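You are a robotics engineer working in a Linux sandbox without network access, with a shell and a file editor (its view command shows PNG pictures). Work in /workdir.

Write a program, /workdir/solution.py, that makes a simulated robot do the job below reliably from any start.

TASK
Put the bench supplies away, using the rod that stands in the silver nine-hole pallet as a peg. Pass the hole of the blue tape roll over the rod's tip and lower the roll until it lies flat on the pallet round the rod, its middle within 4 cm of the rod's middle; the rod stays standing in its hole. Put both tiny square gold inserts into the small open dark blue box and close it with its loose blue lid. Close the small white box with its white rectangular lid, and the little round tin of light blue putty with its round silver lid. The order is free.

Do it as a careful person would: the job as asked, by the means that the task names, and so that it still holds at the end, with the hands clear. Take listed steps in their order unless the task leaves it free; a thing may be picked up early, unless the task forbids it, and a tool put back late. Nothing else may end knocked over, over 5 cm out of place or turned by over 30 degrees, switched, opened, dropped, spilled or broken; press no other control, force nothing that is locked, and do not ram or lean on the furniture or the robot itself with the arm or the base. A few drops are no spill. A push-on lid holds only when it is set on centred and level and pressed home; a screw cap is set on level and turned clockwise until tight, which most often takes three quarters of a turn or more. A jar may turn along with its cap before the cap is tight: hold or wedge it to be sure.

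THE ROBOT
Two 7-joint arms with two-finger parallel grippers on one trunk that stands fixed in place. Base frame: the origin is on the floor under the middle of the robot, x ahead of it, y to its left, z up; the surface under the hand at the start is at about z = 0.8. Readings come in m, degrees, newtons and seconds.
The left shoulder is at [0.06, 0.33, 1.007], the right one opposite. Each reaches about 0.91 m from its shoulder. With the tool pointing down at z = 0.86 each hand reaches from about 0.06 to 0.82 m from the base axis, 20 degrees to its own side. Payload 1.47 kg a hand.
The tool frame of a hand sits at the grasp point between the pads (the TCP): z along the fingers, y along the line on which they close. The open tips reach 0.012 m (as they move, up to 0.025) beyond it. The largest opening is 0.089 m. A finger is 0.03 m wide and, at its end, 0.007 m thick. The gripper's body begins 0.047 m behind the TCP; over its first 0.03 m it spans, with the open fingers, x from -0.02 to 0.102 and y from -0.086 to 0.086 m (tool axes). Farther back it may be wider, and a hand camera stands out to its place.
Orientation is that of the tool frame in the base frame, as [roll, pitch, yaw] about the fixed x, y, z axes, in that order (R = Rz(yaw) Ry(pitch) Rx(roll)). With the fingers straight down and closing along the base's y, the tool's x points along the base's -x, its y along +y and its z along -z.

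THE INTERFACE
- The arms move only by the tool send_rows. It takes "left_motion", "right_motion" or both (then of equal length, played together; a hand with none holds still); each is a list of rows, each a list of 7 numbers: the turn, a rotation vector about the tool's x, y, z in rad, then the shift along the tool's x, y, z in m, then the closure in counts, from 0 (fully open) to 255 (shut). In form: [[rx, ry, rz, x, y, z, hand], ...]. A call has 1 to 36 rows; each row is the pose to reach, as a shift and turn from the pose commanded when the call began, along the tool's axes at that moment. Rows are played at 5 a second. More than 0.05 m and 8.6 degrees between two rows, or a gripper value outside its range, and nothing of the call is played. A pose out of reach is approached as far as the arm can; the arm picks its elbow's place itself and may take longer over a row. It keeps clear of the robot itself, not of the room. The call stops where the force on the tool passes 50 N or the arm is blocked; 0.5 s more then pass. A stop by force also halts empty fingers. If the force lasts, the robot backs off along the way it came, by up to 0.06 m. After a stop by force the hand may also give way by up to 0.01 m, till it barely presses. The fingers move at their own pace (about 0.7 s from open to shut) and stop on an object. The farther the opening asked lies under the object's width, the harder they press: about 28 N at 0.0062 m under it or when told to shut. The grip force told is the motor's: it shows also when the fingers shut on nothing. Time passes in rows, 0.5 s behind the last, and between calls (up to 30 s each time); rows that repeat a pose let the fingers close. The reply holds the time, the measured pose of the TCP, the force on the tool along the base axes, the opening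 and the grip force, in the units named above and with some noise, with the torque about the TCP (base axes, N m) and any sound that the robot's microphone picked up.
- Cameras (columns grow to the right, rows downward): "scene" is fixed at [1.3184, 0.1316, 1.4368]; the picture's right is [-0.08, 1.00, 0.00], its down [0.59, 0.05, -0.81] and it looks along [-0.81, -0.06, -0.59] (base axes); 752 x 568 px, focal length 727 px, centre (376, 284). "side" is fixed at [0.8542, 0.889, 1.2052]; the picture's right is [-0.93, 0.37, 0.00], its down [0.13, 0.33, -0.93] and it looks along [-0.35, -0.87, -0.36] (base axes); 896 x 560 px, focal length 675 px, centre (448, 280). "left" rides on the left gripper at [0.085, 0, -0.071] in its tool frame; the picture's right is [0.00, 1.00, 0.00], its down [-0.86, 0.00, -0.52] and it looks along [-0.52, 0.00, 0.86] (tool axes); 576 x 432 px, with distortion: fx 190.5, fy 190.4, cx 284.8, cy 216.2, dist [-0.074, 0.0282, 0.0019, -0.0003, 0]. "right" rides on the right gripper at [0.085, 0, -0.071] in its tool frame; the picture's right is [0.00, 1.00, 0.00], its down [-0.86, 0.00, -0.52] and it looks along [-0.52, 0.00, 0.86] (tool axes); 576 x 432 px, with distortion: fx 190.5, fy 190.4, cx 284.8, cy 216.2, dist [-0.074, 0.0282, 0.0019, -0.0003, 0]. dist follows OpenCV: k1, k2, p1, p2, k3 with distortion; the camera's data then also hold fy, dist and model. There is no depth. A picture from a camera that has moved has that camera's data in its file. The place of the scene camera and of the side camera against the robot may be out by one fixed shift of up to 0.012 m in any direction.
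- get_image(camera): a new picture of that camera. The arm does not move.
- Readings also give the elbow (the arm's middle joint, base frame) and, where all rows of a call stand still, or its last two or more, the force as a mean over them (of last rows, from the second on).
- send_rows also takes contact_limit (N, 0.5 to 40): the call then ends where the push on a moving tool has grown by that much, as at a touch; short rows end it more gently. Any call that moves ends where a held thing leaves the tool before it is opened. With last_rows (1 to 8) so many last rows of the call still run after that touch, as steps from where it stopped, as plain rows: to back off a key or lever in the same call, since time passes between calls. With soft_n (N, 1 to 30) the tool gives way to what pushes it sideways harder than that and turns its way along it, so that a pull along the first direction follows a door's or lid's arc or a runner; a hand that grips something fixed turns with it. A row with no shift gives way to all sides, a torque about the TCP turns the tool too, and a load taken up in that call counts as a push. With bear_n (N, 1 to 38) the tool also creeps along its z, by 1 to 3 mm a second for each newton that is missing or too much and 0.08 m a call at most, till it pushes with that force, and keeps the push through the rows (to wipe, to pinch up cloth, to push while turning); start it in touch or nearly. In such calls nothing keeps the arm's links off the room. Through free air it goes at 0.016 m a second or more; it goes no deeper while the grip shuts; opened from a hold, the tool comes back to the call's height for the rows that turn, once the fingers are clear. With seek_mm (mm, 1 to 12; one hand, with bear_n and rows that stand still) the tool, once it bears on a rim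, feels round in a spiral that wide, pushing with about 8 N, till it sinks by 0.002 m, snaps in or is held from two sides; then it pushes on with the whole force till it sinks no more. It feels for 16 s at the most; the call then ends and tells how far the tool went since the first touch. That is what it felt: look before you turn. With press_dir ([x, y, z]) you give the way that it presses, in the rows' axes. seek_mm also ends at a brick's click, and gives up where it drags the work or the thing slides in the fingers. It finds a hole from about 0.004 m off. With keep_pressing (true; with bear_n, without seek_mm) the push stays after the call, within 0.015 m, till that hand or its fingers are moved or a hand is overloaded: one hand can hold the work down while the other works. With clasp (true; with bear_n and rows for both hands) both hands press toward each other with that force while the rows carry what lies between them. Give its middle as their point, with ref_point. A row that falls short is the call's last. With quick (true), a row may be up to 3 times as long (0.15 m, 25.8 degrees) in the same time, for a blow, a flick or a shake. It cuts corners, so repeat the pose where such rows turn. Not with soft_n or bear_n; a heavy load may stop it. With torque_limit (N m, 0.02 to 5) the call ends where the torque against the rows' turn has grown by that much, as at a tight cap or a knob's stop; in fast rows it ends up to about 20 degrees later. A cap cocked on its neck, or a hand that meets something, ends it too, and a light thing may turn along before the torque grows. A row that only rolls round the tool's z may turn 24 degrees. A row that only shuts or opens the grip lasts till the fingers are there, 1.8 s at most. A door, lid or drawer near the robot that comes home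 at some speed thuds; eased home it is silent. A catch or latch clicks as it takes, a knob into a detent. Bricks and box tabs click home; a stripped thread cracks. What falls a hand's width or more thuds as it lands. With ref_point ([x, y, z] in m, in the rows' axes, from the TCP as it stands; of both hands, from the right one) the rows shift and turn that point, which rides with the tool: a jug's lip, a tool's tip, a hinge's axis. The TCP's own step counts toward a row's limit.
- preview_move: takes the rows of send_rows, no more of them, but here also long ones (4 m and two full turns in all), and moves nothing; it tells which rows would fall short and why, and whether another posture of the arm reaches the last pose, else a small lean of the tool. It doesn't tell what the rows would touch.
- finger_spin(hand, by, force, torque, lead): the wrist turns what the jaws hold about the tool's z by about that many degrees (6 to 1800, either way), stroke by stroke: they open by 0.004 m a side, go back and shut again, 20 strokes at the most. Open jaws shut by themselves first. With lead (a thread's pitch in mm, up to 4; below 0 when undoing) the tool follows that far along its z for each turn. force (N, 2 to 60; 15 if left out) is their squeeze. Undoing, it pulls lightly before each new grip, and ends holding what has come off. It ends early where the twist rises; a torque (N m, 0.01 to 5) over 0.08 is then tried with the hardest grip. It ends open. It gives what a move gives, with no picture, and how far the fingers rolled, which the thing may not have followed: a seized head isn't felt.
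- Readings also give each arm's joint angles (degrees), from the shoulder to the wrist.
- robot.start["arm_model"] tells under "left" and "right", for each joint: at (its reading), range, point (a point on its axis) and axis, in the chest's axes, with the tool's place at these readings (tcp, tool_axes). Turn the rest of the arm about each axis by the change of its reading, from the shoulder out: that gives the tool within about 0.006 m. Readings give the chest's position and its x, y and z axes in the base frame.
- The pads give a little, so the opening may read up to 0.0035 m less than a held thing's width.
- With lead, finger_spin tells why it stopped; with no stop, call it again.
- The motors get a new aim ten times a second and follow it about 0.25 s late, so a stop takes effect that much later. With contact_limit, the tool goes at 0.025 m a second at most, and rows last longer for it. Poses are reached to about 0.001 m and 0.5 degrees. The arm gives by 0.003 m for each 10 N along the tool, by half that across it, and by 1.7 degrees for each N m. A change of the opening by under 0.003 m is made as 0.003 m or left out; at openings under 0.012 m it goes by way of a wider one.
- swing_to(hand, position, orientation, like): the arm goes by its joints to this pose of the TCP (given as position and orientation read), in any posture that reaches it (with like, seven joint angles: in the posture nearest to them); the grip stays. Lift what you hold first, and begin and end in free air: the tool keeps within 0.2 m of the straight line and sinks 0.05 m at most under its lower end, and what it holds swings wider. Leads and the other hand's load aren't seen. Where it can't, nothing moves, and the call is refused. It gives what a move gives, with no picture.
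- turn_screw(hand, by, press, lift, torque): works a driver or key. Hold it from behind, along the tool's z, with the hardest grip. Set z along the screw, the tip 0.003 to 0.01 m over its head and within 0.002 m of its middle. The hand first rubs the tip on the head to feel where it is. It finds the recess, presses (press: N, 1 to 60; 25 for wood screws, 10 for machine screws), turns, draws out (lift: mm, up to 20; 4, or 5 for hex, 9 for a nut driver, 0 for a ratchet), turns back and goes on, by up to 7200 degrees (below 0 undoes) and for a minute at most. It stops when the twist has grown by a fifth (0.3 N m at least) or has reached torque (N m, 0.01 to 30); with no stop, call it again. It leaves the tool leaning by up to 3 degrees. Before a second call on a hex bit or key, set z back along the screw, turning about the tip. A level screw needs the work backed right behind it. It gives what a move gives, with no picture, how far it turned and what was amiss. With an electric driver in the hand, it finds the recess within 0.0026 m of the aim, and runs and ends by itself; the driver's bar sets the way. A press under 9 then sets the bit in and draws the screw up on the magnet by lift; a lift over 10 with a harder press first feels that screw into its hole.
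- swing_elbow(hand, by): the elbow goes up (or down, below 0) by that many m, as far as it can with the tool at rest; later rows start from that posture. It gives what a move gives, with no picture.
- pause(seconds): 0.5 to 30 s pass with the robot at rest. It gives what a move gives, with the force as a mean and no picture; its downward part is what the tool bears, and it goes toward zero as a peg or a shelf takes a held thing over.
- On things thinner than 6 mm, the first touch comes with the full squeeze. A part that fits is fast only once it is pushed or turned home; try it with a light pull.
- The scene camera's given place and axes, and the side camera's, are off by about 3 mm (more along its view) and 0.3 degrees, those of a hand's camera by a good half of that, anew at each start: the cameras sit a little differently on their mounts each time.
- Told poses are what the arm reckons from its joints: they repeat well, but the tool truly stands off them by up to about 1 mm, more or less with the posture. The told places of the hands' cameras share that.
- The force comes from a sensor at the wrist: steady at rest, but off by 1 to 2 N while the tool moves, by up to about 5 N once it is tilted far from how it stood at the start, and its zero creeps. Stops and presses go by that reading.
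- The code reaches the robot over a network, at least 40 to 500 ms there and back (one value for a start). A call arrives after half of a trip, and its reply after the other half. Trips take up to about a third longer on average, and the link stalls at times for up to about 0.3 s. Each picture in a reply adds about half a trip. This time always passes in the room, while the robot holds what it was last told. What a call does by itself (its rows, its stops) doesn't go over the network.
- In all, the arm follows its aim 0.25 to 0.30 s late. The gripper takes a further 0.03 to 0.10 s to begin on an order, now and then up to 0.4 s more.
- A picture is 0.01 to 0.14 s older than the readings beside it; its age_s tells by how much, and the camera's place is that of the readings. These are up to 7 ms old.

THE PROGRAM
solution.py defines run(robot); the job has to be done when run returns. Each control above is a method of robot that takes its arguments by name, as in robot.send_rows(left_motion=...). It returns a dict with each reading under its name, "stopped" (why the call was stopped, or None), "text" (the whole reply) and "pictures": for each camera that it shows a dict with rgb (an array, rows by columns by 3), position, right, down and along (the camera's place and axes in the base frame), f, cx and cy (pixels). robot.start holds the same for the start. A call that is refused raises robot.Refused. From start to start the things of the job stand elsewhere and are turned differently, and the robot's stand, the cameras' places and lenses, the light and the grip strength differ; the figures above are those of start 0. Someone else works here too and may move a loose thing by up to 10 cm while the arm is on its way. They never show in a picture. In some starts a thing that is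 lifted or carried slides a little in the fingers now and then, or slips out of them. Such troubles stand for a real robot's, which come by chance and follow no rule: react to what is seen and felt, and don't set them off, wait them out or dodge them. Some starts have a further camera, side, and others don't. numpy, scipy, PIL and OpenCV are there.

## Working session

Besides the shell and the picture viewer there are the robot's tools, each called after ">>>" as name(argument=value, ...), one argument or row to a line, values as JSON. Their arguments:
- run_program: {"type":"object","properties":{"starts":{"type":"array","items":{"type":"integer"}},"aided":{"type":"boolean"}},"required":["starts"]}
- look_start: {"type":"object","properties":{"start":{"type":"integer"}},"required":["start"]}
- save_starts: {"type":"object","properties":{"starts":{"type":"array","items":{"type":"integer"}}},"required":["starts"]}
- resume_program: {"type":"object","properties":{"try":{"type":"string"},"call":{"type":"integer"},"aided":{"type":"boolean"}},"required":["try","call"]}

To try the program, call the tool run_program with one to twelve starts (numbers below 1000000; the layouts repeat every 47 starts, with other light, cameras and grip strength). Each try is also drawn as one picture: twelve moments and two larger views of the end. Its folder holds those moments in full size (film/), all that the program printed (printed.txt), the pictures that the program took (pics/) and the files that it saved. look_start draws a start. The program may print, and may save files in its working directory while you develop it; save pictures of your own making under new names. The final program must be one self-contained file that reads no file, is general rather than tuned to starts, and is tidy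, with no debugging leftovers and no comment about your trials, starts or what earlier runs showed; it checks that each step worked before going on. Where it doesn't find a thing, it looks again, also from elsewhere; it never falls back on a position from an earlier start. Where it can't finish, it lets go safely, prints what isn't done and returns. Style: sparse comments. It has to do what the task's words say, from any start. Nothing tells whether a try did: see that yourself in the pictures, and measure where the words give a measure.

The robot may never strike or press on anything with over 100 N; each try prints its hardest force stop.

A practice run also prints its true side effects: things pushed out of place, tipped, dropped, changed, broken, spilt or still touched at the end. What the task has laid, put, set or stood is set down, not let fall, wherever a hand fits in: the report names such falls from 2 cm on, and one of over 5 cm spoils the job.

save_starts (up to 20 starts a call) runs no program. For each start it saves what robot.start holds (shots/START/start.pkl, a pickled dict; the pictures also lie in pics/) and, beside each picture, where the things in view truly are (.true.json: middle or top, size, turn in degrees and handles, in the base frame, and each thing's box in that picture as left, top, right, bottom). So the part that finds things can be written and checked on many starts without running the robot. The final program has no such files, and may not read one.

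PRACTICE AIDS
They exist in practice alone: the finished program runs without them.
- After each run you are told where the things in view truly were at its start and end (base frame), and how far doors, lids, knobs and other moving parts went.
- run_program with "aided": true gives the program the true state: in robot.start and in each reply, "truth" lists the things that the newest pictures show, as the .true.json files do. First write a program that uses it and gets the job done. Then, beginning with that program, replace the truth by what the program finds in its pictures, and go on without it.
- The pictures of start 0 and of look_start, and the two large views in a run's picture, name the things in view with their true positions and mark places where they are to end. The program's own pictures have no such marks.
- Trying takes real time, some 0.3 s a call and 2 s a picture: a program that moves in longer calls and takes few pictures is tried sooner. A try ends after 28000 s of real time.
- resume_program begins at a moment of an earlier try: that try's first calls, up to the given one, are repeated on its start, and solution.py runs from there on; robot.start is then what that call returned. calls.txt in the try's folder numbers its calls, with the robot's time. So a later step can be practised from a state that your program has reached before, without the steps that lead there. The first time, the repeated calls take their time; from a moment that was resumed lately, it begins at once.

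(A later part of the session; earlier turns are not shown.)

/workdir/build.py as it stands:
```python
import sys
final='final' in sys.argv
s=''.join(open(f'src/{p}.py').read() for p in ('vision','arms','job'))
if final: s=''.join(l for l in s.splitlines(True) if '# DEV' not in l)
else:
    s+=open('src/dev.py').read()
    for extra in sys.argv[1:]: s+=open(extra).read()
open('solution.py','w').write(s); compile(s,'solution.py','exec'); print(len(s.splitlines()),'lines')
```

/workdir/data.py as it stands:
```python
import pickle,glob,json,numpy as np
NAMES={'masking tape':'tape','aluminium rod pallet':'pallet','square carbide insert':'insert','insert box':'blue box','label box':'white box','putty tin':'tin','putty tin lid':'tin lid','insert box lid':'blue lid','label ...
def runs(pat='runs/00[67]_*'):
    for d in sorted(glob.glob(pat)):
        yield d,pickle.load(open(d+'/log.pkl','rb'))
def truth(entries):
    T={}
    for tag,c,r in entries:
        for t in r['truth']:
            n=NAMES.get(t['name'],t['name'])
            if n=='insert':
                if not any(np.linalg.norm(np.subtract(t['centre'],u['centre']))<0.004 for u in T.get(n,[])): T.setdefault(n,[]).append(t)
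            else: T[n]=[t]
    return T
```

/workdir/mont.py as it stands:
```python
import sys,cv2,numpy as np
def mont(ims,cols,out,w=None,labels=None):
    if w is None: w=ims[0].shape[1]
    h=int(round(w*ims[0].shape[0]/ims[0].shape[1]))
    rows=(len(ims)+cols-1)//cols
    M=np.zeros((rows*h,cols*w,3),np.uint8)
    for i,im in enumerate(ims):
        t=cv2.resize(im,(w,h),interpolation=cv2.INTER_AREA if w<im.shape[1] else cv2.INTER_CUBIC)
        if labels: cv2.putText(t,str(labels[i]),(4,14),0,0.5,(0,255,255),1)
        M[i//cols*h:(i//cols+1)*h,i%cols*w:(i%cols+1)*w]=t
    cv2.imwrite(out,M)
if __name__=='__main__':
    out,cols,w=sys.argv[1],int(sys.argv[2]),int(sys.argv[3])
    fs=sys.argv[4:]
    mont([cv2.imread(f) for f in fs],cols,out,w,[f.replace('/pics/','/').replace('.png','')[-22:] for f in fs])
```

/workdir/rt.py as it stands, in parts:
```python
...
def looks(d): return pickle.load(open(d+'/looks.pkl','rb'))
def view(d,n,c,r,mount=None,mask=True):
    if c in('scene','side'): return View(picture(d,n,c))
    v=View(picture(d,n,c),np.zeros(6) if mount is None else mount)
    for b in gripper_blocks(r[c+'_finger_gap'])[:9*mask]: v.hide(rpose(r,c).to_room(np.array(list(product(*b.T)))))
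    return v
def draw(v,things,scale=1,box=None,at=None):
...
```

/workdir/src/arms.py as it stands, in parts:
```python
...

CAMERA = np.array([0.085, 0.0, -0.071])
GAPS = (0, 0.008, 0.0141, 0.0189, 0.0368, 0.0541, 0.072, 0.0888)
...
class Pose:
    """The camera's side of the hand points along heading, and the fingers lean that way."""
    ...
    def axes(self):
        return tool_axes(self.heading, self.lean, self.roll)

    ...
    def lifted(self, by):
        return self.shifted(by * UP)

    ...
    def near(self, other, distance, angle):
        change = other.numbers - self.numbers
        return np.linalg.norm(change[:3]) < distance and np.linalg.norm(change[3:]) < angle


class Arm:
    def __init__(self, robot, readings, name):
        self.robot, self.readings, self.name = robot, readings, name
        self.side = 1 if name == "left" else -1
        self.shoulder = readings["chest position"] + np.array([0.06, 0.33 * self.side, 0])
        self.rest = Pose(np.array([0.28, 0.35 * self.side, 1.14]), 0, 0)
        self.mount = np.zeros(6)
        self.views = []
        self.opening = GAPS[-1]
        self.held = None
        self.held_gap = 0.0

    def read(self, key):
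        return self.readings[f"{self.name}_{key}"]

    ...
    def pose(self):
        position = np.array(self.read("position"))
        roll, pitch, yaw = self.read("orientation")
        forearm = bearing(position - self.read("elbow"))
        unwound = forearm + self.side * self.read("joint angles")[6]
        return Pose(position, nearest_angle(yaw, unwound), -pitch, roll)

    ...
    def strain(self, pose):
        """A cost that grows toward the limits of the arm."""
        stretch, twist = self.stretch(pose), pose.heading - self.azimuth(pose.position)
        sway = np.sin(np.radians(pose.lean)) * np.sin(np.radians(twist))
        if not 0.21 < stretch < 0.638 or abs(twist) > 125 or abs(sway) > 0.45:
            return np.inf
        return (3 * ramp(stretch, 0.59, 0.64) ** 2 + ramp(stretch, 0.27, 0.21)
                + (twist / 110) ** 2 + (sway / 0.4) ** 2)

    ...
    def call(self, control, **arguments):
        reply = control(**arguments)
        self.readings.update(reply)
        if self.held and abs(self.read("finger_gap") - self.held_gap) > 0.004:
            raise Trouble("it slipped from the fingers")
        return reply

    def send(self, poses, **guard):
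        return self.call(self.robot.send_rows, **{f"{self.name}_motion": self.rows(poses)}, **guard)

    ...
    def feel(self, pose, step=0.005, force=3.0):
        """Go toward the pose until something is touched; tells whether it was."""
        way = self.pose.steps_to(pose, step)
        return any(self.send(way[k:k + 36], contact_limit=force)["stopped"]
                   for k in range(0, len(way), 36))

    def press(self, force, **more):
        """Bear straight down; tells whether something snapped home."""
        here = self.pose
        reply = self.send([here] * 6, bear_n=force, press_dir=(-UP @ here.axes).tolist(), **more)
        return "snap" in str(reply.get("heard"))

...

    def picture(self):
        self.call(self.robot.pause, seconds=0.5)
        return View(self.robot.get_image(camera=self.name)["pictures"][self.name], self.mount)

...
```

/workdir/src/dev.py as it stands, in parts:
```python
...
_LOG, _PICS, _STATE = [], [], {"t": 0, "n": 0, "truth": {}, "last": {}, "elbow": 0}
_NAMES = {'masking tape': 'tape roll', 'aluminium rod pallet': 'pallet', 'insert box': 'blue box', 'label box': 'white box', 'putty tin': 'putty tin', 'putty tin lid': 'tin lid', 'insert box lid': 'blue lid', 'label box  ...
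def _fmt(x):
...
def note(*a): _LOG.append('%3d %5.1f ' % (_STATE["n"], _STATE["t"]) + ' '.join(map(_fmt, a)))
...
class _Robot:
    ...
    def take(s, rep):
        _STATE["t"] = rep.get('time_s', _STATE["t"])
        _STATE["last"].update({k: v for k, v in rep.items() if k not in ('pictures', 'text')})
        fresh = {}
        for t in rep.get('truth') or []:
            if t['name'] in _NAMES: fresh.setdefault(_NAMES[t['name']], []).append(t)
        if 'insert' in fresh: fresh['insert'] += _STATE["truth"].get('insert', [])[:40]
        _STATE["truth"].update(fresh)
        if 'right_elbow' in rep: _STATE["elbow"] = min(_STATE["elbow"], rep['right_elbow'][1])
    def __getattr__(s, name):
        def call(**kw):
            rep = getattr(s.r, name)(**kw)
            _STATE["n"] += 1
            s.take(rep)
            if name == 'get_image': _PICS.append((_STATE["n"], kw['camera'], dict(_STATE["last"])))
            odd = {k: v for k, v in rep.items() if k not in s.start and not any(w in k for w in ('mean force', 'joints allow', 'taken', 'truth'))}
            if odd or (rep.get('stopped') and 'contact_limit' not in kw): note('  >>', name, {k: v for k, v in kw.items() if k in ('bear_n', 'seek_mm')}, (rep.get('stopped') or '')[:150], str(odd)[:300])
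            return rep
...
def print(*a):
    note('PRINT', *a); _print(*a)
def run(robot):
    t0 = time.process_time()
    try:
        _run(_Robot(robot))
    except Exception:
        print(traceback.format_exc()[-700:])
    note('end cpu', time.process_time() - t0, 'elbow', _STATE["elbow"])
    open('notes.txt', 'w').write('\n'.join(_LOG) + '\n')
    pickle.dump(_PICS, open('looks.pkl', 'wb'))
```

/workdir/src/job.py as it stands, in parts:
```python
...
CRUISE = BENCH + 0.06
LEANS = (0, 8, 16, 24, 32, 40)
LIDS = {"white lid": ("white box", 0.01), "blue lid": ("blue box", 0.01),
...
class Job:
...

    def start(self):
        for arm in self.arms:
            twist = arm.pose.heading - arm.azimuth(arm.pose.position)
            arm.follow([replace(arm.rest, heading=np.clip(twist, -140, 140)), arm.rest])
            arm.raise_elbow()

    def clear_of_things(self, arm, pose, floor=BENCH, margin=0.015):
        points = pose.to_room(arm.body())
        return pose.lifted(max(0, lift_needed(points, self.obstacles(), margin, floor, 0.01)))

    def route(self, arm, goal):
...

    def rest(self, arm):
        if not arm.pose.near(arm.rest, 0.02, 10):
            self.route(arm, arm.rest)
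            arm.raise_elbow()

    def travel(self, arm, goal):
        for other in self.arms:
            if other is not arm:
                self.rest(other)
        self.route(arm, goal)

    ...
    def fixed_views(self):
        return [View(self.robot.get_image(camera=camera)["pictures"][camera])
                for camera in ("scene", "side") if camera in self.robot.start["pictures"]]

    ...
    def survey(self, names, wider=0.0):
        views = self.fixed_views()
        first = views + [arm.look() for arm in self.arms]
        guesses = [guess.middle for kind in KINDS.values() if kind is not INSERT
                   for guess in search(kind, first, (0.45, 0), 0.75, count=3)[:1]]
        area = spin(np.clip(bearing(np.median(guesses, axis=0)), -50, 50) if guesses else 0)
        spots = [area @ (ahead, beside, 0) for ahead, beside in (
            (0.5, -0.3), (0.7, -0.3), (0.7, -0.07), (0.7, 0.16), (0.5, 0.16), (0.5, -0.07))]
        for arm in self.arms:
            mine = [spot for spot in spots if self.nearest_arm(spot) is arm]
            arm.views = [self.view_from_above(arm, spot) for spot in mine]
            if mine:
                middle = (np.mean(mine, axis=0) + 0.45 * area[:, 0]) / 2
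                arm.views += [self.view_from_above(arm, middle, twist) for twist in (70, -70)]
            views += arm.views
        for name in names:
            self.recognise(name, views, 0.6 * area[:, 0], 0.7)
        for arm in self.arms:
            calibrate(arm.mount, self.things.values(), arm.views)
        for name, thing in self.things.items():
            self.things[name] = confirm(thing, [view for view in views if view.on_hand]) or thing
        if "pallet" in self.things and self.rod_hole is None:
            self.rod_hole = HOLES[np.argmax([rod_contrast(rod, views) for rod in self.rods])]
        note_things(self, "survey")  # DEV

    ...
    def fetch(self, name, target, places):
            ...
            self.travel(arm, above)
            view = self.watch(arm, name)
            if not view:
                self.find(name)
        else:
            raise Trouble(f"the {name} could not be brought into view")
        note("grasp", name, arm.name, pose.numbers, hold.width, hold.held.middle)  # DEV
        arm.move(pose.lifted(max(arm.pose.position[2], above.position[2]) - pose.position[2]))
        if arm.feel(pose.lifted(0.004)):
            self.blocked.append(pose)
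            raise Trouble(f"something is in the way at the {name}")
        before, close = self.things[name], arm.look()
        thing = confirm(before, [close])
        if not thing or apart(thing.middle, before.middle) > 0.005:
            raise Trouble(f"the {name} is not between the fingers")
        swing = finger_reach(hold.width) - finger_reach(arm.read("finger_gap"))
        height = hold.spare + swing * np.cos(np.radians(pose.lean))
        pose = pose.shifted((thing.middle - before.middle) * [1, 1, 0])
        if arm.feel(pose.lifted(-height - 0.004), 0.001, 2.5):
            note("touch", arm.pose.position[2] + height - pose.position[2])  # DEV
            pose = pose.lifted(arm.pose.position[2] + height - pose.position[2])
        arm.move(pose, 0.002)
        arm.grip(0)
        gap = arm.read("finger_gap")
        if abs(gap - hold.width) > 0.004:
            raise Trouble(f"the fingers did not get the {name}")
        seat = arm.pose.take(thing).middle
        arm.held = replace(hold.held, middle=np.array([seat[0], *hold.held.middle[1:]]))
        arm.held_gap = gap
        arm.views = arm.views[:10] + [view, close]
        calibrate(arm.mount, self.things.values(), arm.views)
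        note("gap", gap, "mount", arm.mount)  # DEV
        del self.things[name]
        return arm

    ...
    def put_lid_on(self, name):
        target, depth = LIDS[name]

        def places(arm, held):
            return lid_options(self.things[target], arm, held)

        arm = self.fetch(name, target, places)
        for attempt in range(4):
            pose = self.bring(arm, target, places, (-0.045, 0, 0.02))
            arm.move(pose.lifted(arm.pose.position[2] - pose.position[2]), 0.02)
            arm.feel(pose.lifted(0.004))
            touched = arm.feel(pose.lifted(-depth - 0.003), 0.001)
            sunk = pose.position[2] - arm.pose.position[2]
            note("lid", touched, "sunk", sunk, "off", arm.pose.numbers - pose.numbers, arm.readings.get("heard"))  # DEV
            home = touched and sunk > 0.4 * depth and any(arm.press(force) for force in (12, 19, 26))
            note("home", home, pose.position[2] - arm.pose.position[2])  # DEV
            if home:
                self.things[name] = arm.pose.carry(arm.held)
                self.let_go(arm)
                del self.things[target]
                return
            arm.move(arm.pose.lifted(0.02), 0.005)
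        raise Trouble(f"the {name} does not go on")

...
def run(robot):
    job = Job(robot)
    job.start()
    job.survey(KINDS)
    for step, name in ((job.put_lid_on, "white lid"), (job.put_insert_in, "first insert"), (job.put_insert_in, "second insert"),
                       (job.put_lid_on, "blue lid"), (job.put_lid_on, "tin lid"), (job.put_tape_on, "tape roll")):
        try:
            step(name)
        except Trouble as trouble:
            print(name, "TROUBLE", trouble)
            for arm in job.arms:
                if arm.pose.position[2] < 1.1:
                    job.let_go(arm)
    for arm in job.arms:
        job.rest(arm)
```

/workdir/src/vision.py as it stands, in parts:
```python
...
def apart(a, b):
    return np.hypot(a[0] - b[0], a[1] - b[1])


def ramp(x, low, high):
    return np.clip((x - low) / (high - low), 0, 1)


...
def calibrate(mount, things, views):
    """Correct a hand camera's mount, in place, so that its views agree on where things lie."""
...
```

View /workdir/v/a.png

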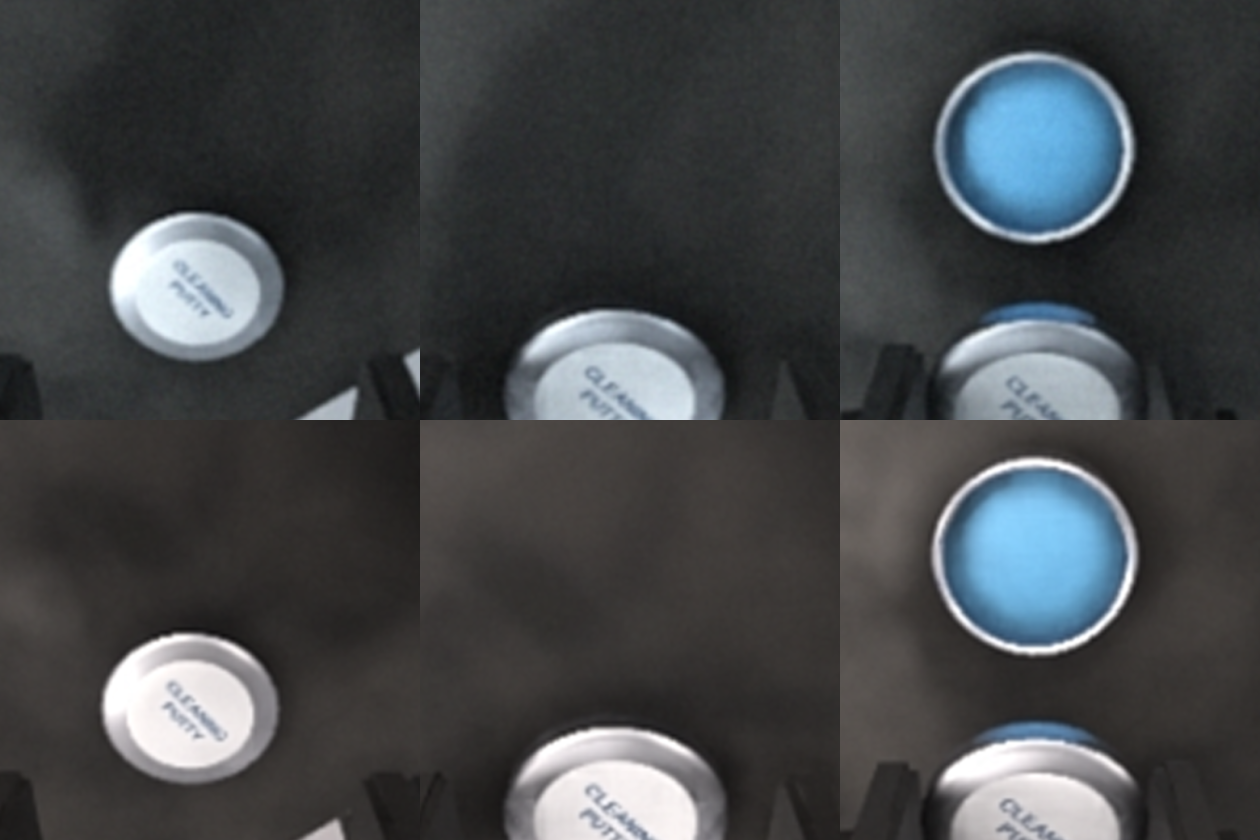

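```bash
cd /workdir && python3 - <<'E'
def edit(f,*pairs):
    s=open(f).read()
    for a,b in pairs:
        if isinstance(a,tuple):
            i=s.index(a[0]); j=s.index(a[1],i) if a[1] else len(s); s=s[:i]+b+s[j:]
        else:
            assert s.count(a)==1,(a,s.count(a)); s=s.replace(a,b)
    open(f,'w').write(s)
open('ed.py','w').write('''def edit(f,*pairs):
    s=open(f).read()
    for a,b in pairs:
        if isinstance(a,tuple):
            i=s.index(a[0]); j=s.index(a[1],i) if a[1] else len(s); s=s[:i]+b+s[j:]
        else:
            assert s.count(a)==1,(a,s.count(a)); s=s.replace(a,b)
    open(f,'w').write(s)
''')
edit('src/arms.py',
("Pose(np.array([0.28, 0.35 * self.side, 1.14]), 0, 0)","Pose(np.array([0.42, 0.33 * self.side, 1.14]), 0, 0)"),
("""    def picture(self):""","""    def swing_to_rest(self):
        self.call(self.robot.swing_to, hand=self.name, position=self.rest.position.tolist(),
                  orientation=[180, 0, 0], like=UPRIGHT)

    def picture(self):"""),
("CAMERA = ","UPRIGHT = [0, -20, 0, 108, 0, 92, 0]  # joint angles with the elbow over the shoulder\nCAMERA = "),
("""        if not 0.21 < stretch < 0.638 or abs(twist) > 125 or abs(sway) > 0.45:
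            return np.inf
        return (3 * ramp(stretch, 0.59, 0.64) ** 2 + ramp(stretch, 0.27, 0.21)
""","""        wrist = apart(pose.position - 0.247 * pose.axes[:, 2], self.shoulder)
        if not 0.19 < stretch < 0.638 or wrist < 0.22 or abs(twist) > 125 or abs(sway) > 0.45:
            return np.inf
        return (3 * ramp(stretch, 0.59, 0.64) ** 2 + 2 * ramp(wrist, 0.34, 0.22) ** 2
"""))
edit('src/job.py',
(("    def start(self):","    def clear_of_things"),""),
(("    def rest(self, arm):","    def travel"),"""    def rest(self, arm):
        if not arm.pose.near(arm.rest, 0.02, 10):
            if arm.pose.position[2] < 1.04:
                way = np.linspace(arm.pose.numbers, arm.rest.numbers, 3)[1]
                self.route(arm, Pose(np.r_[way[:2], 1.08], *way[3:]))
            arm.swing_to_rest()

"""),
("""        views = self.fixed_views()
""","""        for arm in self.arms:
            self.rest(arm)
        views = self.fixed_views()
"""),
("""        arm.views = arm.views[:10] + [view, close]
        calibrate(arm.mount, self.things.values(), arm.views)
""",""),
("LEANS = (0, 8, 16, 24, 32, 40)","LEANS = (0, 8, 16, 24, 32, 42, 52)"),
(("            arm.feel(pose.lifted(0.004))\n            touched","            if home:"),"""            arm.feel(pose.lifted(0.004))
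            note("   above", arm.pose.numbers - pose.lifted(0.004).numbers)  # DEV
            touched = arm.feel(pose.lifted(-depth - 0.003), 0.001)
            sunk = pose.position[2] - arm.pose.position[2]
            note("lid", touched, "sunk", sunk, "off", arm.pose.numbers - pose.numbers)  # DEV
            home = touched and -0.004 < sunk < 0.4 * depth and arm.press(14, seek_mm=2 + attempt)
            sunk = pose.position[2] - arm.pose.position[2]
            note("seek", home, sunk, arm.pose.numbers - pose.numbers)  # DEV
            home = home or touched and sunk > 0.4 * depth and any(arm.press(force) for force in (12, 19, 26))
            note("home", home, pose.position[2] - arm.pose.position[2])  # DEV
"""),
("    job.start()\n",""))
edit('src/dev.py',
("'taken', 'truth'))","'taken', 'truth', 'stopped in row', 'heard'))"),
("            if odd or (rep.get('stopped') and 'contact_limit' not in kw)","            if rep.get('heard', 'snap') != 'snap': odd['heard'] = rep['heard']\n            if odd or (rep.get('stopped') and 'as much as was asked' not in rep['stopped'])"),
("        if 'right_elbow' in rep: _STATE","        if 'right_elbow' in rep: _ALL.append((_STATE['n'], {k: v for k, v in rep.items() if k.startswith(('left_', 'right_'))}))\n        if 'right_elbow' in rep: _STATE"),
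("_NAMES = ","_ALL = []\n_NAMES = "),
("    pickle.dump(_PICS","    pickle.dump(_ALL, open('all.pkl', 'wb'))\n    pickle.dump(_PICS"))
E
python3 build.py
```

```text
1159 lines
```

>>> run_program(
  starts=[8,3,6,23,1],
  aided=true,
)

```text
start 8: the program ran to its end; ended at 295 s after 161 calls; force stops 0; side effects: none; picture: runs/009_start8/film.png
truly, at the start (base frame, m): masking tape middle [0.695, -0.222, 0.812], turned -67.0 degrees; aluminium rod pallet middle [0.427, -0.203, 0.833], turned -1.0 degrees; square carbide insert middle [0.72, 0.267, 0.802], turned -47.0 degrees; insert box middle [0.462, 0.319, 0.823], turned 170.0 degrees; square carbide insert middle [0.636, 0.205, 0.802], turned -24.0 degrees; label box middle [0.651, 0.128, 0.822], turned 131.0 degrees; putty tin middle [0.48, 0.188, 0.806], turned 8.0 degrees; machine hatch door middle [0.44, -0.596, 1.366], slid to 0.0 (shut 0.0, open 0.37); insert box lid middle [0.42, 0.218, 0.806], turned 180.0 degrees; label box lid middle [0.42, 0.088, 0.806], turned 180.0 degrees; felt oiling block middle [0.44, 0.45, 0.812], turned -165.0 degrees; ruby tipped master pin middle [0.43, -0.43, 0.852], turned 180.0 degrees; carbide rod blank middle [0.389, -0.244, 0.894], turned -1.0 degrees; master pin stand middle [0.43, -0.43, 0.82], turned 180.0 degrees; optics carriage middle [0.4, -0.909, 1.22], slid to -0.0 (shut 0.0, open -0.05); putty tin lid middle [0.42, -0.042, 0.803], turned 180.0 degrees
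truly, at the end (base frame, m): masking tape middle [0.388, -0.227, 0.877], turned -126.0 degrees; aluminium rod pallet middle [0.427, -0.203, 0.833], turned -1.0 degrees; square carbide insert middle [0.462, 0.322, 0.809], turned -14.0 degrees; insert box middle [0.463, 0.319, 0.823], turned 171.0 degrees; square carbide insert middle [0.464, 0.318, 0.804], turned -2.0 degrees; label box middle [0.653, 0.129, 0.822], turned 131.0 degrees; putty tin middle [0.482, 0.187, 0.806], turned 6.0 degrees; carbide rod blank middle [0.389, -0.244, 0.894], turned -1.0 degrees; insert box lid middle [0.463, 0.319, 0.843], turned 171.0 degrees; ruby tipped master pin middle [0.43, -0.43, 0.852], turned 180.0 degrees; master pin stand middle [0.43, -0.43, 0.82], turned 180.0 degrees; machine hatch door middle [0.44, -0.596, 1.366], slid to 0.0 (shut 0.0, open 0.37); felt oiling block middle [0.44, 0.45, 0.812], turned -165.0 degrees; putty tin lid middle [0.482, 0.187, 0.81], turned -155.0 degrees; rubber stamp middle [0.45, 0.6, 0.839], turned -100.0 degrees; label box lid middle [0.653, 0.129, 0.84], turned 131.0 degrees
truly, parts that move: machine hatch door slides from 0 (shut) to 370 (open) mm: 0 at the start, 0 to 0 on the way, 0 at the end; optics carriage slides from 0 (shut) to -50 (open) mm: -0 at the start, -0 to -0 on the way, -0 at the end

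start 3: the program ran to its end; ended at 278 s after 165 calls; force stops 0; side effects: none; picture: runs/009_start3/film.png
truly, at the start (base frame, m): masking tape middle [0.661, 0.157, 0.812], turned -117.0 degrees; aluminium rod pallet middle [0.483, -0.135, 0.833], turned -78.0 degrees; square carbide insert middle [0.576, 0.364, 0.802], turned -94.0 degrees; insert box middle [0.469, 0.395, 0.823], turned -103.0 degrees; square carbide insert middle [0.697, 0.327, 0.802], turned 122.0 degrees; label box middle [0.431, 0.333, 0.822], turned 68.0 degrees; putty tin middle [0.618, 0.027, 0.806], turned -4.0 degrees; machine hatch door middle [0.39, -0.546, 1.366], slid to 0.0 (shut 0.0, open 0.37); chuck jaw middle [0.35, -0.707, 1.145], slid to -0.0 (shut 0.0, open 0.003); measuring spindle middle [0.35, -0.72, 1.124], turned to 0.0 degrees (shut 0.0, open 360.0); ruby tipped master pin middle [0.38, -0.38, 0.852], turned 180.0 degrees; felt oiling block middle [0.39, 0.5, 0.812], turned -165.0 degrees; master pin stand middle [0.38, -0.38, 0.82], turned 180.0 degrees; insert box lid middle [0.37, 0.427, 0.806], turned 180.0 degrees; rubber stamp middle [0.4, 0.65, 0.839], turned -100.0 degrees; label box lid middle [0.37, 0.297, 0.806], turned 180.0 degrees
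truly, at the end (base frame, m): masking tape middle [0.449, -0.102, 0.877], turned 123.0 degrees; aluminium rod pallet middle [0.483, -0.135, 0.833], turned -78.0 degrees; square carbide insert middle [0.467, 0.392, 0.804], turned -72.0 degrees; insert box middle [0.47, 0.396, 0.823], turned -101.0 degrees; square carbide insert middle [0.486, 0.394, 0.808], turned 101.0 degrees; label box middle [0.433, 0.333, 0.822], turned 67.0 degrees; putty tin middle [0.619, 0.026, 0.806], turned -4.0 degrees; label box lid middle [0.433, 0.333, 0.84], turned -113.0 degrees; ruby tipped master pin middle [0.38, -0.38, 0.852], turned 180.0 degrees; insert box lid middle [0.47, 0.396, 0.843], turned -101.0 degrees; machine hatch door middle [0.39, -0.546, 1.366], slid to 0.0 (shut 0.0, open 0.37); master pin stand middle [0.38, -0.38, 0.82], turned 180.0 degrees; carbide rod blank middle [0.434, -0.107, 0.894], turned -78.0 degrees; felt oiling block middle [0.39, 0.5, 0.812], turned -165.0 degrees; chuck jaw middle [0.35, -0.707, 1.145], slid to -0.0 (shut 0.0, open 0.003); measuring spindle middle [0.35, -0.72, 1.124], turned to 0.0 degrees (shut 0.0, open 360.0)
truly, parts that move: machine hatch door slides from 0 (shut) to 370 (open) mm: 0 at the start, 0 to 0 on the way, 0 at the end; chuck jaw slides from 0 (shut) to 3 (open) mm: -0 at the start, -0 to -0 on the way, -0 at the end; measuring spindle turns from 0 (shut) to 360 (open) degrees: 0 at the start, 0 to 0 on the way, 0 at the end; demagnetiser lid turns from 0 (shut) to 105 (open) degrees: -0 at the start, -0 to -0 on the way, -0 at the end; station power selector turns from 0 (shut) to 60 (open) degrees: 60 at the start, 60 to 60 on the way, 60 at the end
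tin lid TROUBLE the left arm did not get there

start 6: the program ran to its end; ended at 301 s after 189 calls; force stops 0; side effects: masking tape on the floor; picture: runs/009_start6/film.png
truly, at the start (base frame, m): masking tape middle [0.675, -0.289, 0.812], turned -80.0 degrees; aluminium rod pallet middle [0.486, -0.206, 0.833], turned -165.0 degrees; square carbide insert middle [0.794, 0.061, 0.802], turned 38.0 degrees; insert box middle [0.635, 0.107, 0.823], turned 115.0 degrees; square carbide insert middle [0.769, 0.122, 0.802], turned -8.0 degrees; label box middle [0.696, 0.179, 0.822], turned -157.0 degrees; putty tin middle [0.801, -0.008, 0.806], turned -59.0 degrees; carbide rod blank middle [0.511, -0.156, 0.894], turned -165.0 degrees; putty tin lid middle [0.47, -0.042, 0.803], turned 180.0 degrees; insert box lid middle [0.47, 0.218, 0.806], turned 180.0 degrees; label box lid middle [0.47, 0.088, 0.806], turned 180.0 degrees; ruby tipped master pin middle [0.48, -0.43, 0.852], turned 180.0 degrees; master pin stand middle [0.48, -0.43, 0.82], turned 180.0 degrees
truly, at the end (base frame, m): masking tape middle [0.293, -0.497, 0.012], turned 82.0 degrees; aluminium rod pallet middle [0.486, -0.207, 0.833], turned -165.0 degrees; square carbide insert middle [0.637, 0.109, 0.804], turned 53.0 degrees; insert box middle [0.636, 0.106, 0.823], turned 115.0 degrees; square carbide insert middle [0.636, 0.108, 0.809], turned -65.0 degrees; label box middle [0.697, 0.179, 0.822], turned -157.0 degrees; putty tin middle [0.801, -0.008, 0.806], turned -59.0 degrees; carbide rod blank middle [0.511, -0.156, 0.894], turned -165.0 degrees; ruby tipped master pin middle [0.48, -0.43, 0.852], turned 180.0 degrees; master pin stand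 middle [0.48, -0.43, 0.82], turned 180.0 degrees; machine hatch door middle [0.49, -0.596, 1.366], slid to 0.0 (shut 0.0, open 0.37); felt oiling block middle [0.49, 0.45, 0.812], turned -165.0 degrees; insert box lid middle [0.636, 0.106, 0.843], turned 115.0 degrees; label box lid middle [0.697, 0.179, 0.84], turned -157.0 degrees; measuring spindle middle [0.45, -0.77, 1.124], turned to 0.0 degrees (shut 0.0, open 360.0); putty tin lid middle [0.47, -0.042, 0.803], turned 180.0 degrees
truly, parts that move: machine hatch door slides from 0 (shut) to 370 (open) mm: 0 at the start, 0 to 0 on the way, 0 at the end; measuring spindle turns from 0 (shut) to 360 (open) degrees: 0 at the start, 0 to 0 on the way, 0 at the end; mode switch turns from 0 (shut) to 60 (open) degrees: 0 at the start, 0 to 0 on the way, 0 at the end
white lid TROUBLE the left arm did not get there
blue lid TROUBLE the left arm did not get there
tin lid TROUBLE the tin lid is not between the fingers
tape roll TROUBLE the pallet could not be brought into view

start 23: the program ran to its end; ended at 257 s after 145 calls; force stops 0; side effects: none; picture: runs/009_start23/film.png
truly, at the start (base frame, m): masking tape middle [0.781, -0.219, 0.812], turned 49.0 degrees; aluminium rod pallet middle [0.725, 0.01, 0.833], turned 91.0 degrees; square carbide insert middle [0.722, 0.108, 0.802], turned -34.0 degrees; insert box middle [0.779, 0.263, 0.823], turned 163.0 degrees; square carbide insert middle [0.859, 0.285, 0.802], turned -102.0 degrees; label box middle [0.54, 0.183, 0.822], turned 106.0 degrees; putty tin middle [0.536, -0.077, 0.806], turned -108.0 degrees; machine hatch door middle [0.49, -0.646, 1.366], slid to 0.0 (shut 0.0, open 0.37); measuring spindle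 middle [0.45, -0.82, 1.124], turned to 0.0 degrees (shut 0.0, open 360.0); ruby tipped master pin middle [0.48, -0.48, 0.852], turned 180.0 degrees; master pin stand middle [0.48, -0.48, 0.82], turned 180.0 degrees; label box lid middle [0.47, 0.145, 0.806], turned 180.0 degrees; insert box lid middle [0.47, 0.275, 0.806], turned 180.0 degrees; putty tin lid middle [0.47, 0.015, 0.803], turned 180.0 degrees; felt oiling block middle [0.49, 0.4, 0.812], turned -165.0 degrees; optics carriage middle [0.45, -0.959, 1.22], slid to -0.0 (shut 0.0, open -0.05)
truly, at the end (base frame, m): masking tape middle [0.751, -0.029, 0.877], turned 70.0 degrees; aluminium rod pallet middle [0.725, 0.01, 0.833], turned 91.0 degrees; square carbide insert middle [0.722, 0.108, 0.802], turned -34.0 degrees; insert box middle [0.779, 0.263, 0.823], turned 163.0 degrees; square carbide insert middle [0.781, 0.265, 0.804], turned -98.0 degrees; label box middle [0.537, 0.181, 0.822], turned 103.0 degrees; putty tin middle [0.537, -0.079, 0.806], turned -108.0 degrees; ruby tipped master pin middle [0.48, -0.48, 0.852], turned 180.0 degrees; insert box lid middle [0.47, 0.275, 0.806], turned 180.0 degrees; felt oiling block middle [0.49, 0.4, 0.812], turned -165.0 degrees; label box lid middle [0.537, 0.181, 0.84], turned 103.0 degrees; master pin stand middle [0.48, -0.48, 0.82], turned 180.0 degrees; rubber stamp middle [0.5, 0.55, 0.839], turned -100.0 degrees; machine hatch door middle [0.49, -0.646, 1.366], slid to 0.0 (shut 0.0, open 0.37); putty tin lid middle [0.537, -0.079, 0.81], turned -176.0 degrees; bench brush middle [0.717, 0.497, 0.822], turned -160.0 degrees
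truly, parts that move: machine hatch door slides from 0 (shut) to 370 (open) mm: 0 at the start, 0 to 0 on the way, 0 at the end; measuring spindle turns from 0 (shut) to 360 (open) degrees: 0 at the start, 0 to 0 on the way, 0 at the end; optics carriage slides from 0 (shut) to -50 (open) mm: -0 at the start, -0 to -0 on the way, -0 at the end; station power selector turns from 0 (shut) to 60 (open) degrees: 60 at the start, 60 to 60 on the way, 60 at the end; demag button slides from 0 (shut) to 4 (open) mm: -0 at the start, -0 to -0 on the way, -0 at the end; reset button slides from 0 (shut) to 4 (open) mm: -0 at the start, -0 to -0 on the way, -0 at the end; stop button slides from 0 (shut) to 4 (open) mm: -0 at the start, -0 to -0 on the way, -0 at the end; ink pad lid turns from 0 (shut) to 180 (open) degrees: 180 at the start, 180 to 180 on the way, 180 at the end
second insert TROUBLE no hand gets at the second insert and its place
blue lid TROUBLE the blue lid is not to be seen
tin lid TROUBLE the left arm did not get there

start 1: the program ran to its end; ended at 351 s after 199 calls; force stops 0; side effects: masking tape on the floor; picture: runs/009_start1/film.png
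truly, at the start (base frame, m): masking tape middle [0.679, 0.055, 0.812], turned -129.0 degrees; aluminium rod pallet middle [0.432, -0.284, 0.833], turned -155.0 degrees; square carbide insert middle [0.732, 0.274, 0.802], turned -29.0 degrees; insert box middle [0.496, 0.148, 0.823], turned 17.0 degrees; square carbide insert middle [0.547, 0.108, 0.802], turned 123.0 degrees; label box middle [0.675, 0.173, 0.822], turned -107.0 degrees; putty tin middle [0.511, -0.079, 0.806], turned 80.0 degrees; carbide rod blank middle [0.448, -0.23, 0.894], turned -155.0 degrees; label box lid middle [0.42, 0.166, 0.806], turned 180.0 degrees; insert box lid middle [0.42, 0.296, 0.806], turned 180.0 degrees; putty tin lid middle [0.42, 0.036, 0.803], turned 180.0 degrees; felt oiling block middle [0.44, 0.45, 0.812], turned -165.0 degrees; ruby tipped master pin middle [0.43, -0.43, 0.852], turned 180.0 degrees
truly, at the end (base frame, m): masking tape middle [0.295, -0.374, 0.012], turned -5.0 degrees; aluminium rod pallet middle [0.432, -0.284, 0.833], turned -155.0 degrees; square carbide insert middle [0.503, 0.151, 0.808], turned 15.0 degrees; insert box middle [0.497, 0.147, 0.823], turned 17.0 degrees; square carbide insert middle [0.492, 0.149, 0.804], turned -2.0 degrees; label box middle [0.674, 0.175, 0.822], turned -107.0 degrees; putty tin middle [0.512, -0.08, 0.806], turned 79.0 degrees; carbide rod blank middle [0.448, -0.23, 0.894], turned -155.0 degrees; ruby tipped master pin middle [0.43, -0.43, 0.852], turned 180.0 degrees; master pin stand middle [0.43, -0.43, 0.82], turned 180.0 degrees; machine hatch door middle [0.44, -0.596, 1.366], slid to 0.0 (shut 0.0, open 0.37); felt oiling block middle [0.44, 0.45, 0.812], turned -165.0 degrees; insert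 box lid middle [0.497, 0.147, 0.843], turned -163.0 degrees; label box lid middle [0.674, 0.175, 0.84], turned -107.0 degrees; putty tin lid middle [0.512, -0.08, 0.81], turned 176.0 degrees; chuck jaw middle [0.4, -0.757, 1.145], slid to -0.0 (shut 0.0, open 0.003)
truly, parts that move: machine hatch door slides from 0 (shut) to 370 (open) mm: 0 at the start, 0 to 0 on the way, 0 at the end; chuck jaw slides from 0 (shut) to 3 (open) mm: -0 at the start, -0 to -0 on the way, -0 at the end; demagnetiser lid turns from 0 (shut) to 105 (open) degrees: -0 at the start, -0 to -0 on the way, -0 at the end
tape roll TROUBLE the pallet could not be brought into view
```

```bash
cd /workdir; for d in runs/009_*; do echo $d; grep -E ">>|PRINT|moved|unseen| lid [TF]|home|end cpu|MISSING" $d/notes.txt | sed "s/the [a-z]* tool went since the first touch//; s/send_rows//" | cut -c1-210; done
```

```text
runs/009_start1
 56 108.4 lid True sunk .0007 off [.0003 .0001 -.0007 .1609 -.0883]
 57 117.1   >>  {'bear_n': 14, 'seek_mm': 2} stopped in row 6 (left hand): it sank and bears again, or is held from two sides; the commanded pose is now the measured one {'': [-0.0023, 0.0019, -0.0096]}
 57 117.1 home True .0104
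109 205.9 lid True sunk .0088 off [.0005 -.0002 -.0088 -.0597 .2642]
110 207.9 home True .0099
131 243.7 lid True sunk .0005 off [.0001 .0003 -.0005 .0000 -.1531]
132 249.7   >>  {'bear_n': 14, 'seek_mm': 2} stopped in row 6 (right hand): it sank and bears again, or is held from two sides; the commanded pose is now the measured one {'': [-0.0011, -0.003, -0.0045]}
132 249.7 home True .0065
150 279.9 unseen pallet
156 288.4 unseen pallet
162 296.9 unseen pallet
168 305.5 unseen pallet
174 314.0 unseen pallet
180 322.6 unseen pallet
186 331.3 unseen pallet
192 340.0 unseen pallet
195 344.3 PRINT tape roll TROUBLE the pallet could not be brought into view
196 346.2   >>  {}  {'heard': 'thud'}
199 350.5 end cpu 19.9 elbow -.3339
runs/009_start23
 56  93.5 lid True sunk -.0001 off [.0005 -.0000 .0001 -.3378 .3171]
 57 110.7   >>  {'bear_n': 14, 'seek_mm': 2}  {'': [-0.0009, -0.0005, -0.0003]}
 57 110.7 home False .0008
 64 119.4 lid True sunk .0005 off [-.0001 -.0003 -.0005 -.1113 .3494]
 65 134.5   >>  {'bear_n': 14, 'seek_mm': 3} stopped in row 6 (left hand): it sank and bears again, or is held from two sides; the commanded pose is now the measured one {'': [-0.0012, 0.0002, -0.0096]}
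 65 134.5 home True .0106
 84 159.9 PRINT second insert TROUBLE no hand gets at the second insert and its place
 90 169.3 unseen blue lid
 99 181.9 PRINT blue lid TROUBLE the blue lid is not to be seen
118 211.2 lid True sunk .0026 off [.0004 -.0001 -.0026 -.1000 -.0577]
119 213.0 home True .0054
121 215.9 PRINT tin lid TROUBLE the left arm did not get there
145 256.8 end cpu 18.9 elbow -.3317
runs/009_start3
 56 101.9 lid True sunk .0097 off [.0008 -.0004 -.0097 -.3427 .3869]
 57 103.8 home True .0112
109 181.5 lid True sunk .0082 off [-.0003 .0003 -.0082 .1751 -.0689]
110 183.4 home True .0094
128 212.3 lid True sunk .0035 off [-.0000 -.0003 -.0035 .4000 -.0490]
129 214.3 home True .0054
131 217.3 PRINT tin lid TROUBLE the left arm did not get there
138 229.0 moved tape roll .0803
165 278.1 end cpu 18.6 elbow -.3310
runs/009_start6
 56 102.4 lid True sunk .0089 off [.0001 -.0004 -.0089 .0190 -.1422]
 57 104.4 home True .0102
 59 107.5 PRINT white lid TROUBLE the left arm did not get there
111 188.7 lid True sunk .0079 off [.0007 .0000 -.0079 .1322 .1811]
112 190.7 home True .0092
114 193.8 PRINT blue lid TROUBLE the left arm did not get there
123 206.4 PRINT tin lid TROUBLE the tin lid is not between the fingers
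140 237.8 unseen pallet
146 245.3 unseen pallet
152 252.9 unseen pallet
158 260.5 unseen pallet
164 268.1 unseen pallet
170 275.7 unseen pallet
176 283.3 unseen pallet
182 290.9 unseen pallet
185 294.7 PRINT tape roll TROUBLE the pallet could not be brought into view
186 296.4   >>  {}  {'heard': 'thud'}
189 300.5 end cpu 21.3 elbow -.4001
runs/009_start8
 56 103.2 lid True sunk .0011 off [.0004 -.0008 -.0011 -.3841 -.0685]
 57 120.5   >>  {'bear_n': 14, 'seek_mm': 2}  {'': [0.0008, -0.0008, -0.0001]}
 57 120.5 home False .0019
 64 130.0 lid True sunk .0010 off [.0003 .0002 -.0010 .3544 -.1482]
 65 140.6   >>  {'bear_n': 14, 'seek_mm': 3} stopped in row 6 (left hand): it sank and bears again, or is held from two sides; the commanded pose is now the measured one {'': [-0.0006, 0.0043, -0.0095]}
 65 140.6 home True .0111
117 216.6 lid True sunk -.0010 off [-.0001 .0005 .0010 .2222 -.0222]
118 219.7   >>  {'bear_n': 14, 'seek_mm': 2} stopped in row 6 (left hand): it sank and bears again, or is held from two sides; the commanded pose is now the measured one {'': [-0.0011, 0.0005, -0.0093]}
118 219.7 home True .0092
136 247.6 lid True sunk .0000 off [.0007 -.0002 -.0000 -.1000 -.2488]
137 250.3   >>  {'bear_n': 14, 'seek_mm': 2} stopped in row 6 (left hand): it sank and bears again, or is held from two sides; the commanded pose is now the measured one {'': [0.0002, -0.0002, -0.006]}
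137 250.3 home True .0069
161 294.7 end cpu 20.4 elbow -.3810
```

```bash
cd /workdir && cat > al.py <<'E'
import pickle,sys,glob
d=glob.glob('runs/'+sys.argv[1])[0]; h=sys.argv[2]
for n,r in pickle.load(open(d+'/all.pkl','rb')):
    if int(sys.argv[3])<=n<=int(sys.argv[4]): print(n,*[r[h+'_'+k] for k in ('position','orientation','wrist_force','finger_gap')+(('joint angles','elbow') if len(sys.argv)>5 else ())])
E
python3 al.py 009_start6 left 55 62; python3 al.py 009_start3 left 55 60; python3 - <<'E'
from rt import *
ims=[]
for d,ns in (('runs/009_start1',(150,153)),('runs/009_start6',(140,123)),('runs/009_start23',(90,93))):
    for n,c,r in looks(d):
        if n in ns: ims.append(draw(view(d,n,c,r),[]))
mont(ims,3,'v/a.png',500)
E
grep survey runs/009_*/notes.txt | cut -c6-260
```

```text
55 [0.6966, 0.1788, 0.8718] [-179.7, -0.1, 23.1] [0.1, -0.4, -0.4] 0.0564
56 [0.6963, 0.1779, 0.8591] [179.9, 0.1, 23.1] [0.1, -0.3, 1.0] 0.0564
57 [0.6966, 0.1781, 0.8578] [179.8, -0.1, 23.1] [-2.0, -0.2, 11.2] 0.0564
58 [0.6965, 0.1783, 0.8568] [179.9, -0.1, 23.1] [0.1, -0.2, 0.0] 0.0648
59 [0.6963, 0.1783, 0.8787] [179.8, -0.1, 23.1] [0.3, -0.2, -0.3] 0.0648
60 [0.6961, 0.1788, 0.8786] [180.0, 0.2, 23.1] [0.3, -0.1, 0.0] 0.0736
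61 [0.6962, 0.1779, 0.9085] [179.9, 0.1, 23.1] [0.2, -0.1, -0.2] 0.0736
62 [0.7921, 0.0622, 0.8734] [-179.8, -31.7, -38.4] [-0.1, -0.2, -0.2] 0.024
55 [0.4302, 0.3334, 0.8722] [179.7, -0.2, 67.7] [-0.1, 0.5, 0.0] 0.0569
56 [0.432, 0.3333, 0.8587] [-179.9, -0.4, 67.3] [-0.4, 0.6, 0.2] 0.0569
57 [0.433, 0.3336, 0.8572] [-179.8, -0.1, 67.2] [-3.0, -0.2, 12.2] 0.0569
58 [0.4327, 0.3336, 0.8573] [-179.8, -0.1, 67.2] [0.0, 0.4, -0.1] 0.0655
59 [0.4314, 0.3338, 0.8815] [-179.8, -0.1, 67.2] [-0.2, 0.5, -0.8] 0.0655
60 [0.6969, 0.3276, 0.8723] [179.9, -8.3, 31.4] [-0.4, 0.4, -0.7] 0.0238
009_start1/notes.txt: 40  67.4 survey pallet 0.83 4mm; tape roll 1.00 1mm; white box 0.98 1mm; blue box 1.00 1mm; putty tin 1.00 2mm; white lid 0.99 2mm; blue lid 1.00 1mm; tin lid 0.93 1mm; first insert 1.00 1mm; second insert 1.00 2mm; rod 0.00 1mm 
009_start23/notes.txt: 40  55.0 survey pallet 0.80 5mm; tape roll 1.00 1mm; white box 0.97 1mm; blue box 0.96 1mm; putty tin 1.00 1mm; white lid 1.00 1mm; blue lid 0.72 406mm; tin lid 0.91 1mm; first insert 1.00 1mm; second insert 1.00 1mm; rod 0.00 1mm 
009_start3/notes.txt: 40  62.7 survey pallet 0.80 4mm; tape roll 0.95 1mm; white box 1.00 0mm; blue box 0.98 0mm; putty tin 1.00 1mm; white lid 1.00 1mm; blue lid 1.00 0mm; tin lid 0.98 0mm; first insert 1.00 1mm; second insert 1.00 0mm; rod 0.00 4mm 
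009_start6/notes.txt: 40  59.7 survey pallet 0.76 4mm; tape roll 1.00 2mm; white box 1.00 1mm; blue box 0.94 2mm; putty tin 1.00 2mm; white lid 1.00 1mm; blue lid 1.00 1mm; tin lid 0.71 2mm; first insert 1.00 2mm; second insert 1.00 1mm; rod 0.00 1mm 
009_start8/notes.txt: 40  60.7 survey pallet 0.79 8mm; tape roll 1.00 0mm; white box 0.98 1mm; blue box 1.00 0mm; putty tin 1.00 0mm; white lid 1.00 1mm; blue lid 1.00 1mm; tin lid 0.82 1mm; first insert 1.00 1mm; second insert 1.00 1mm; rod 0.00 3mm 
```

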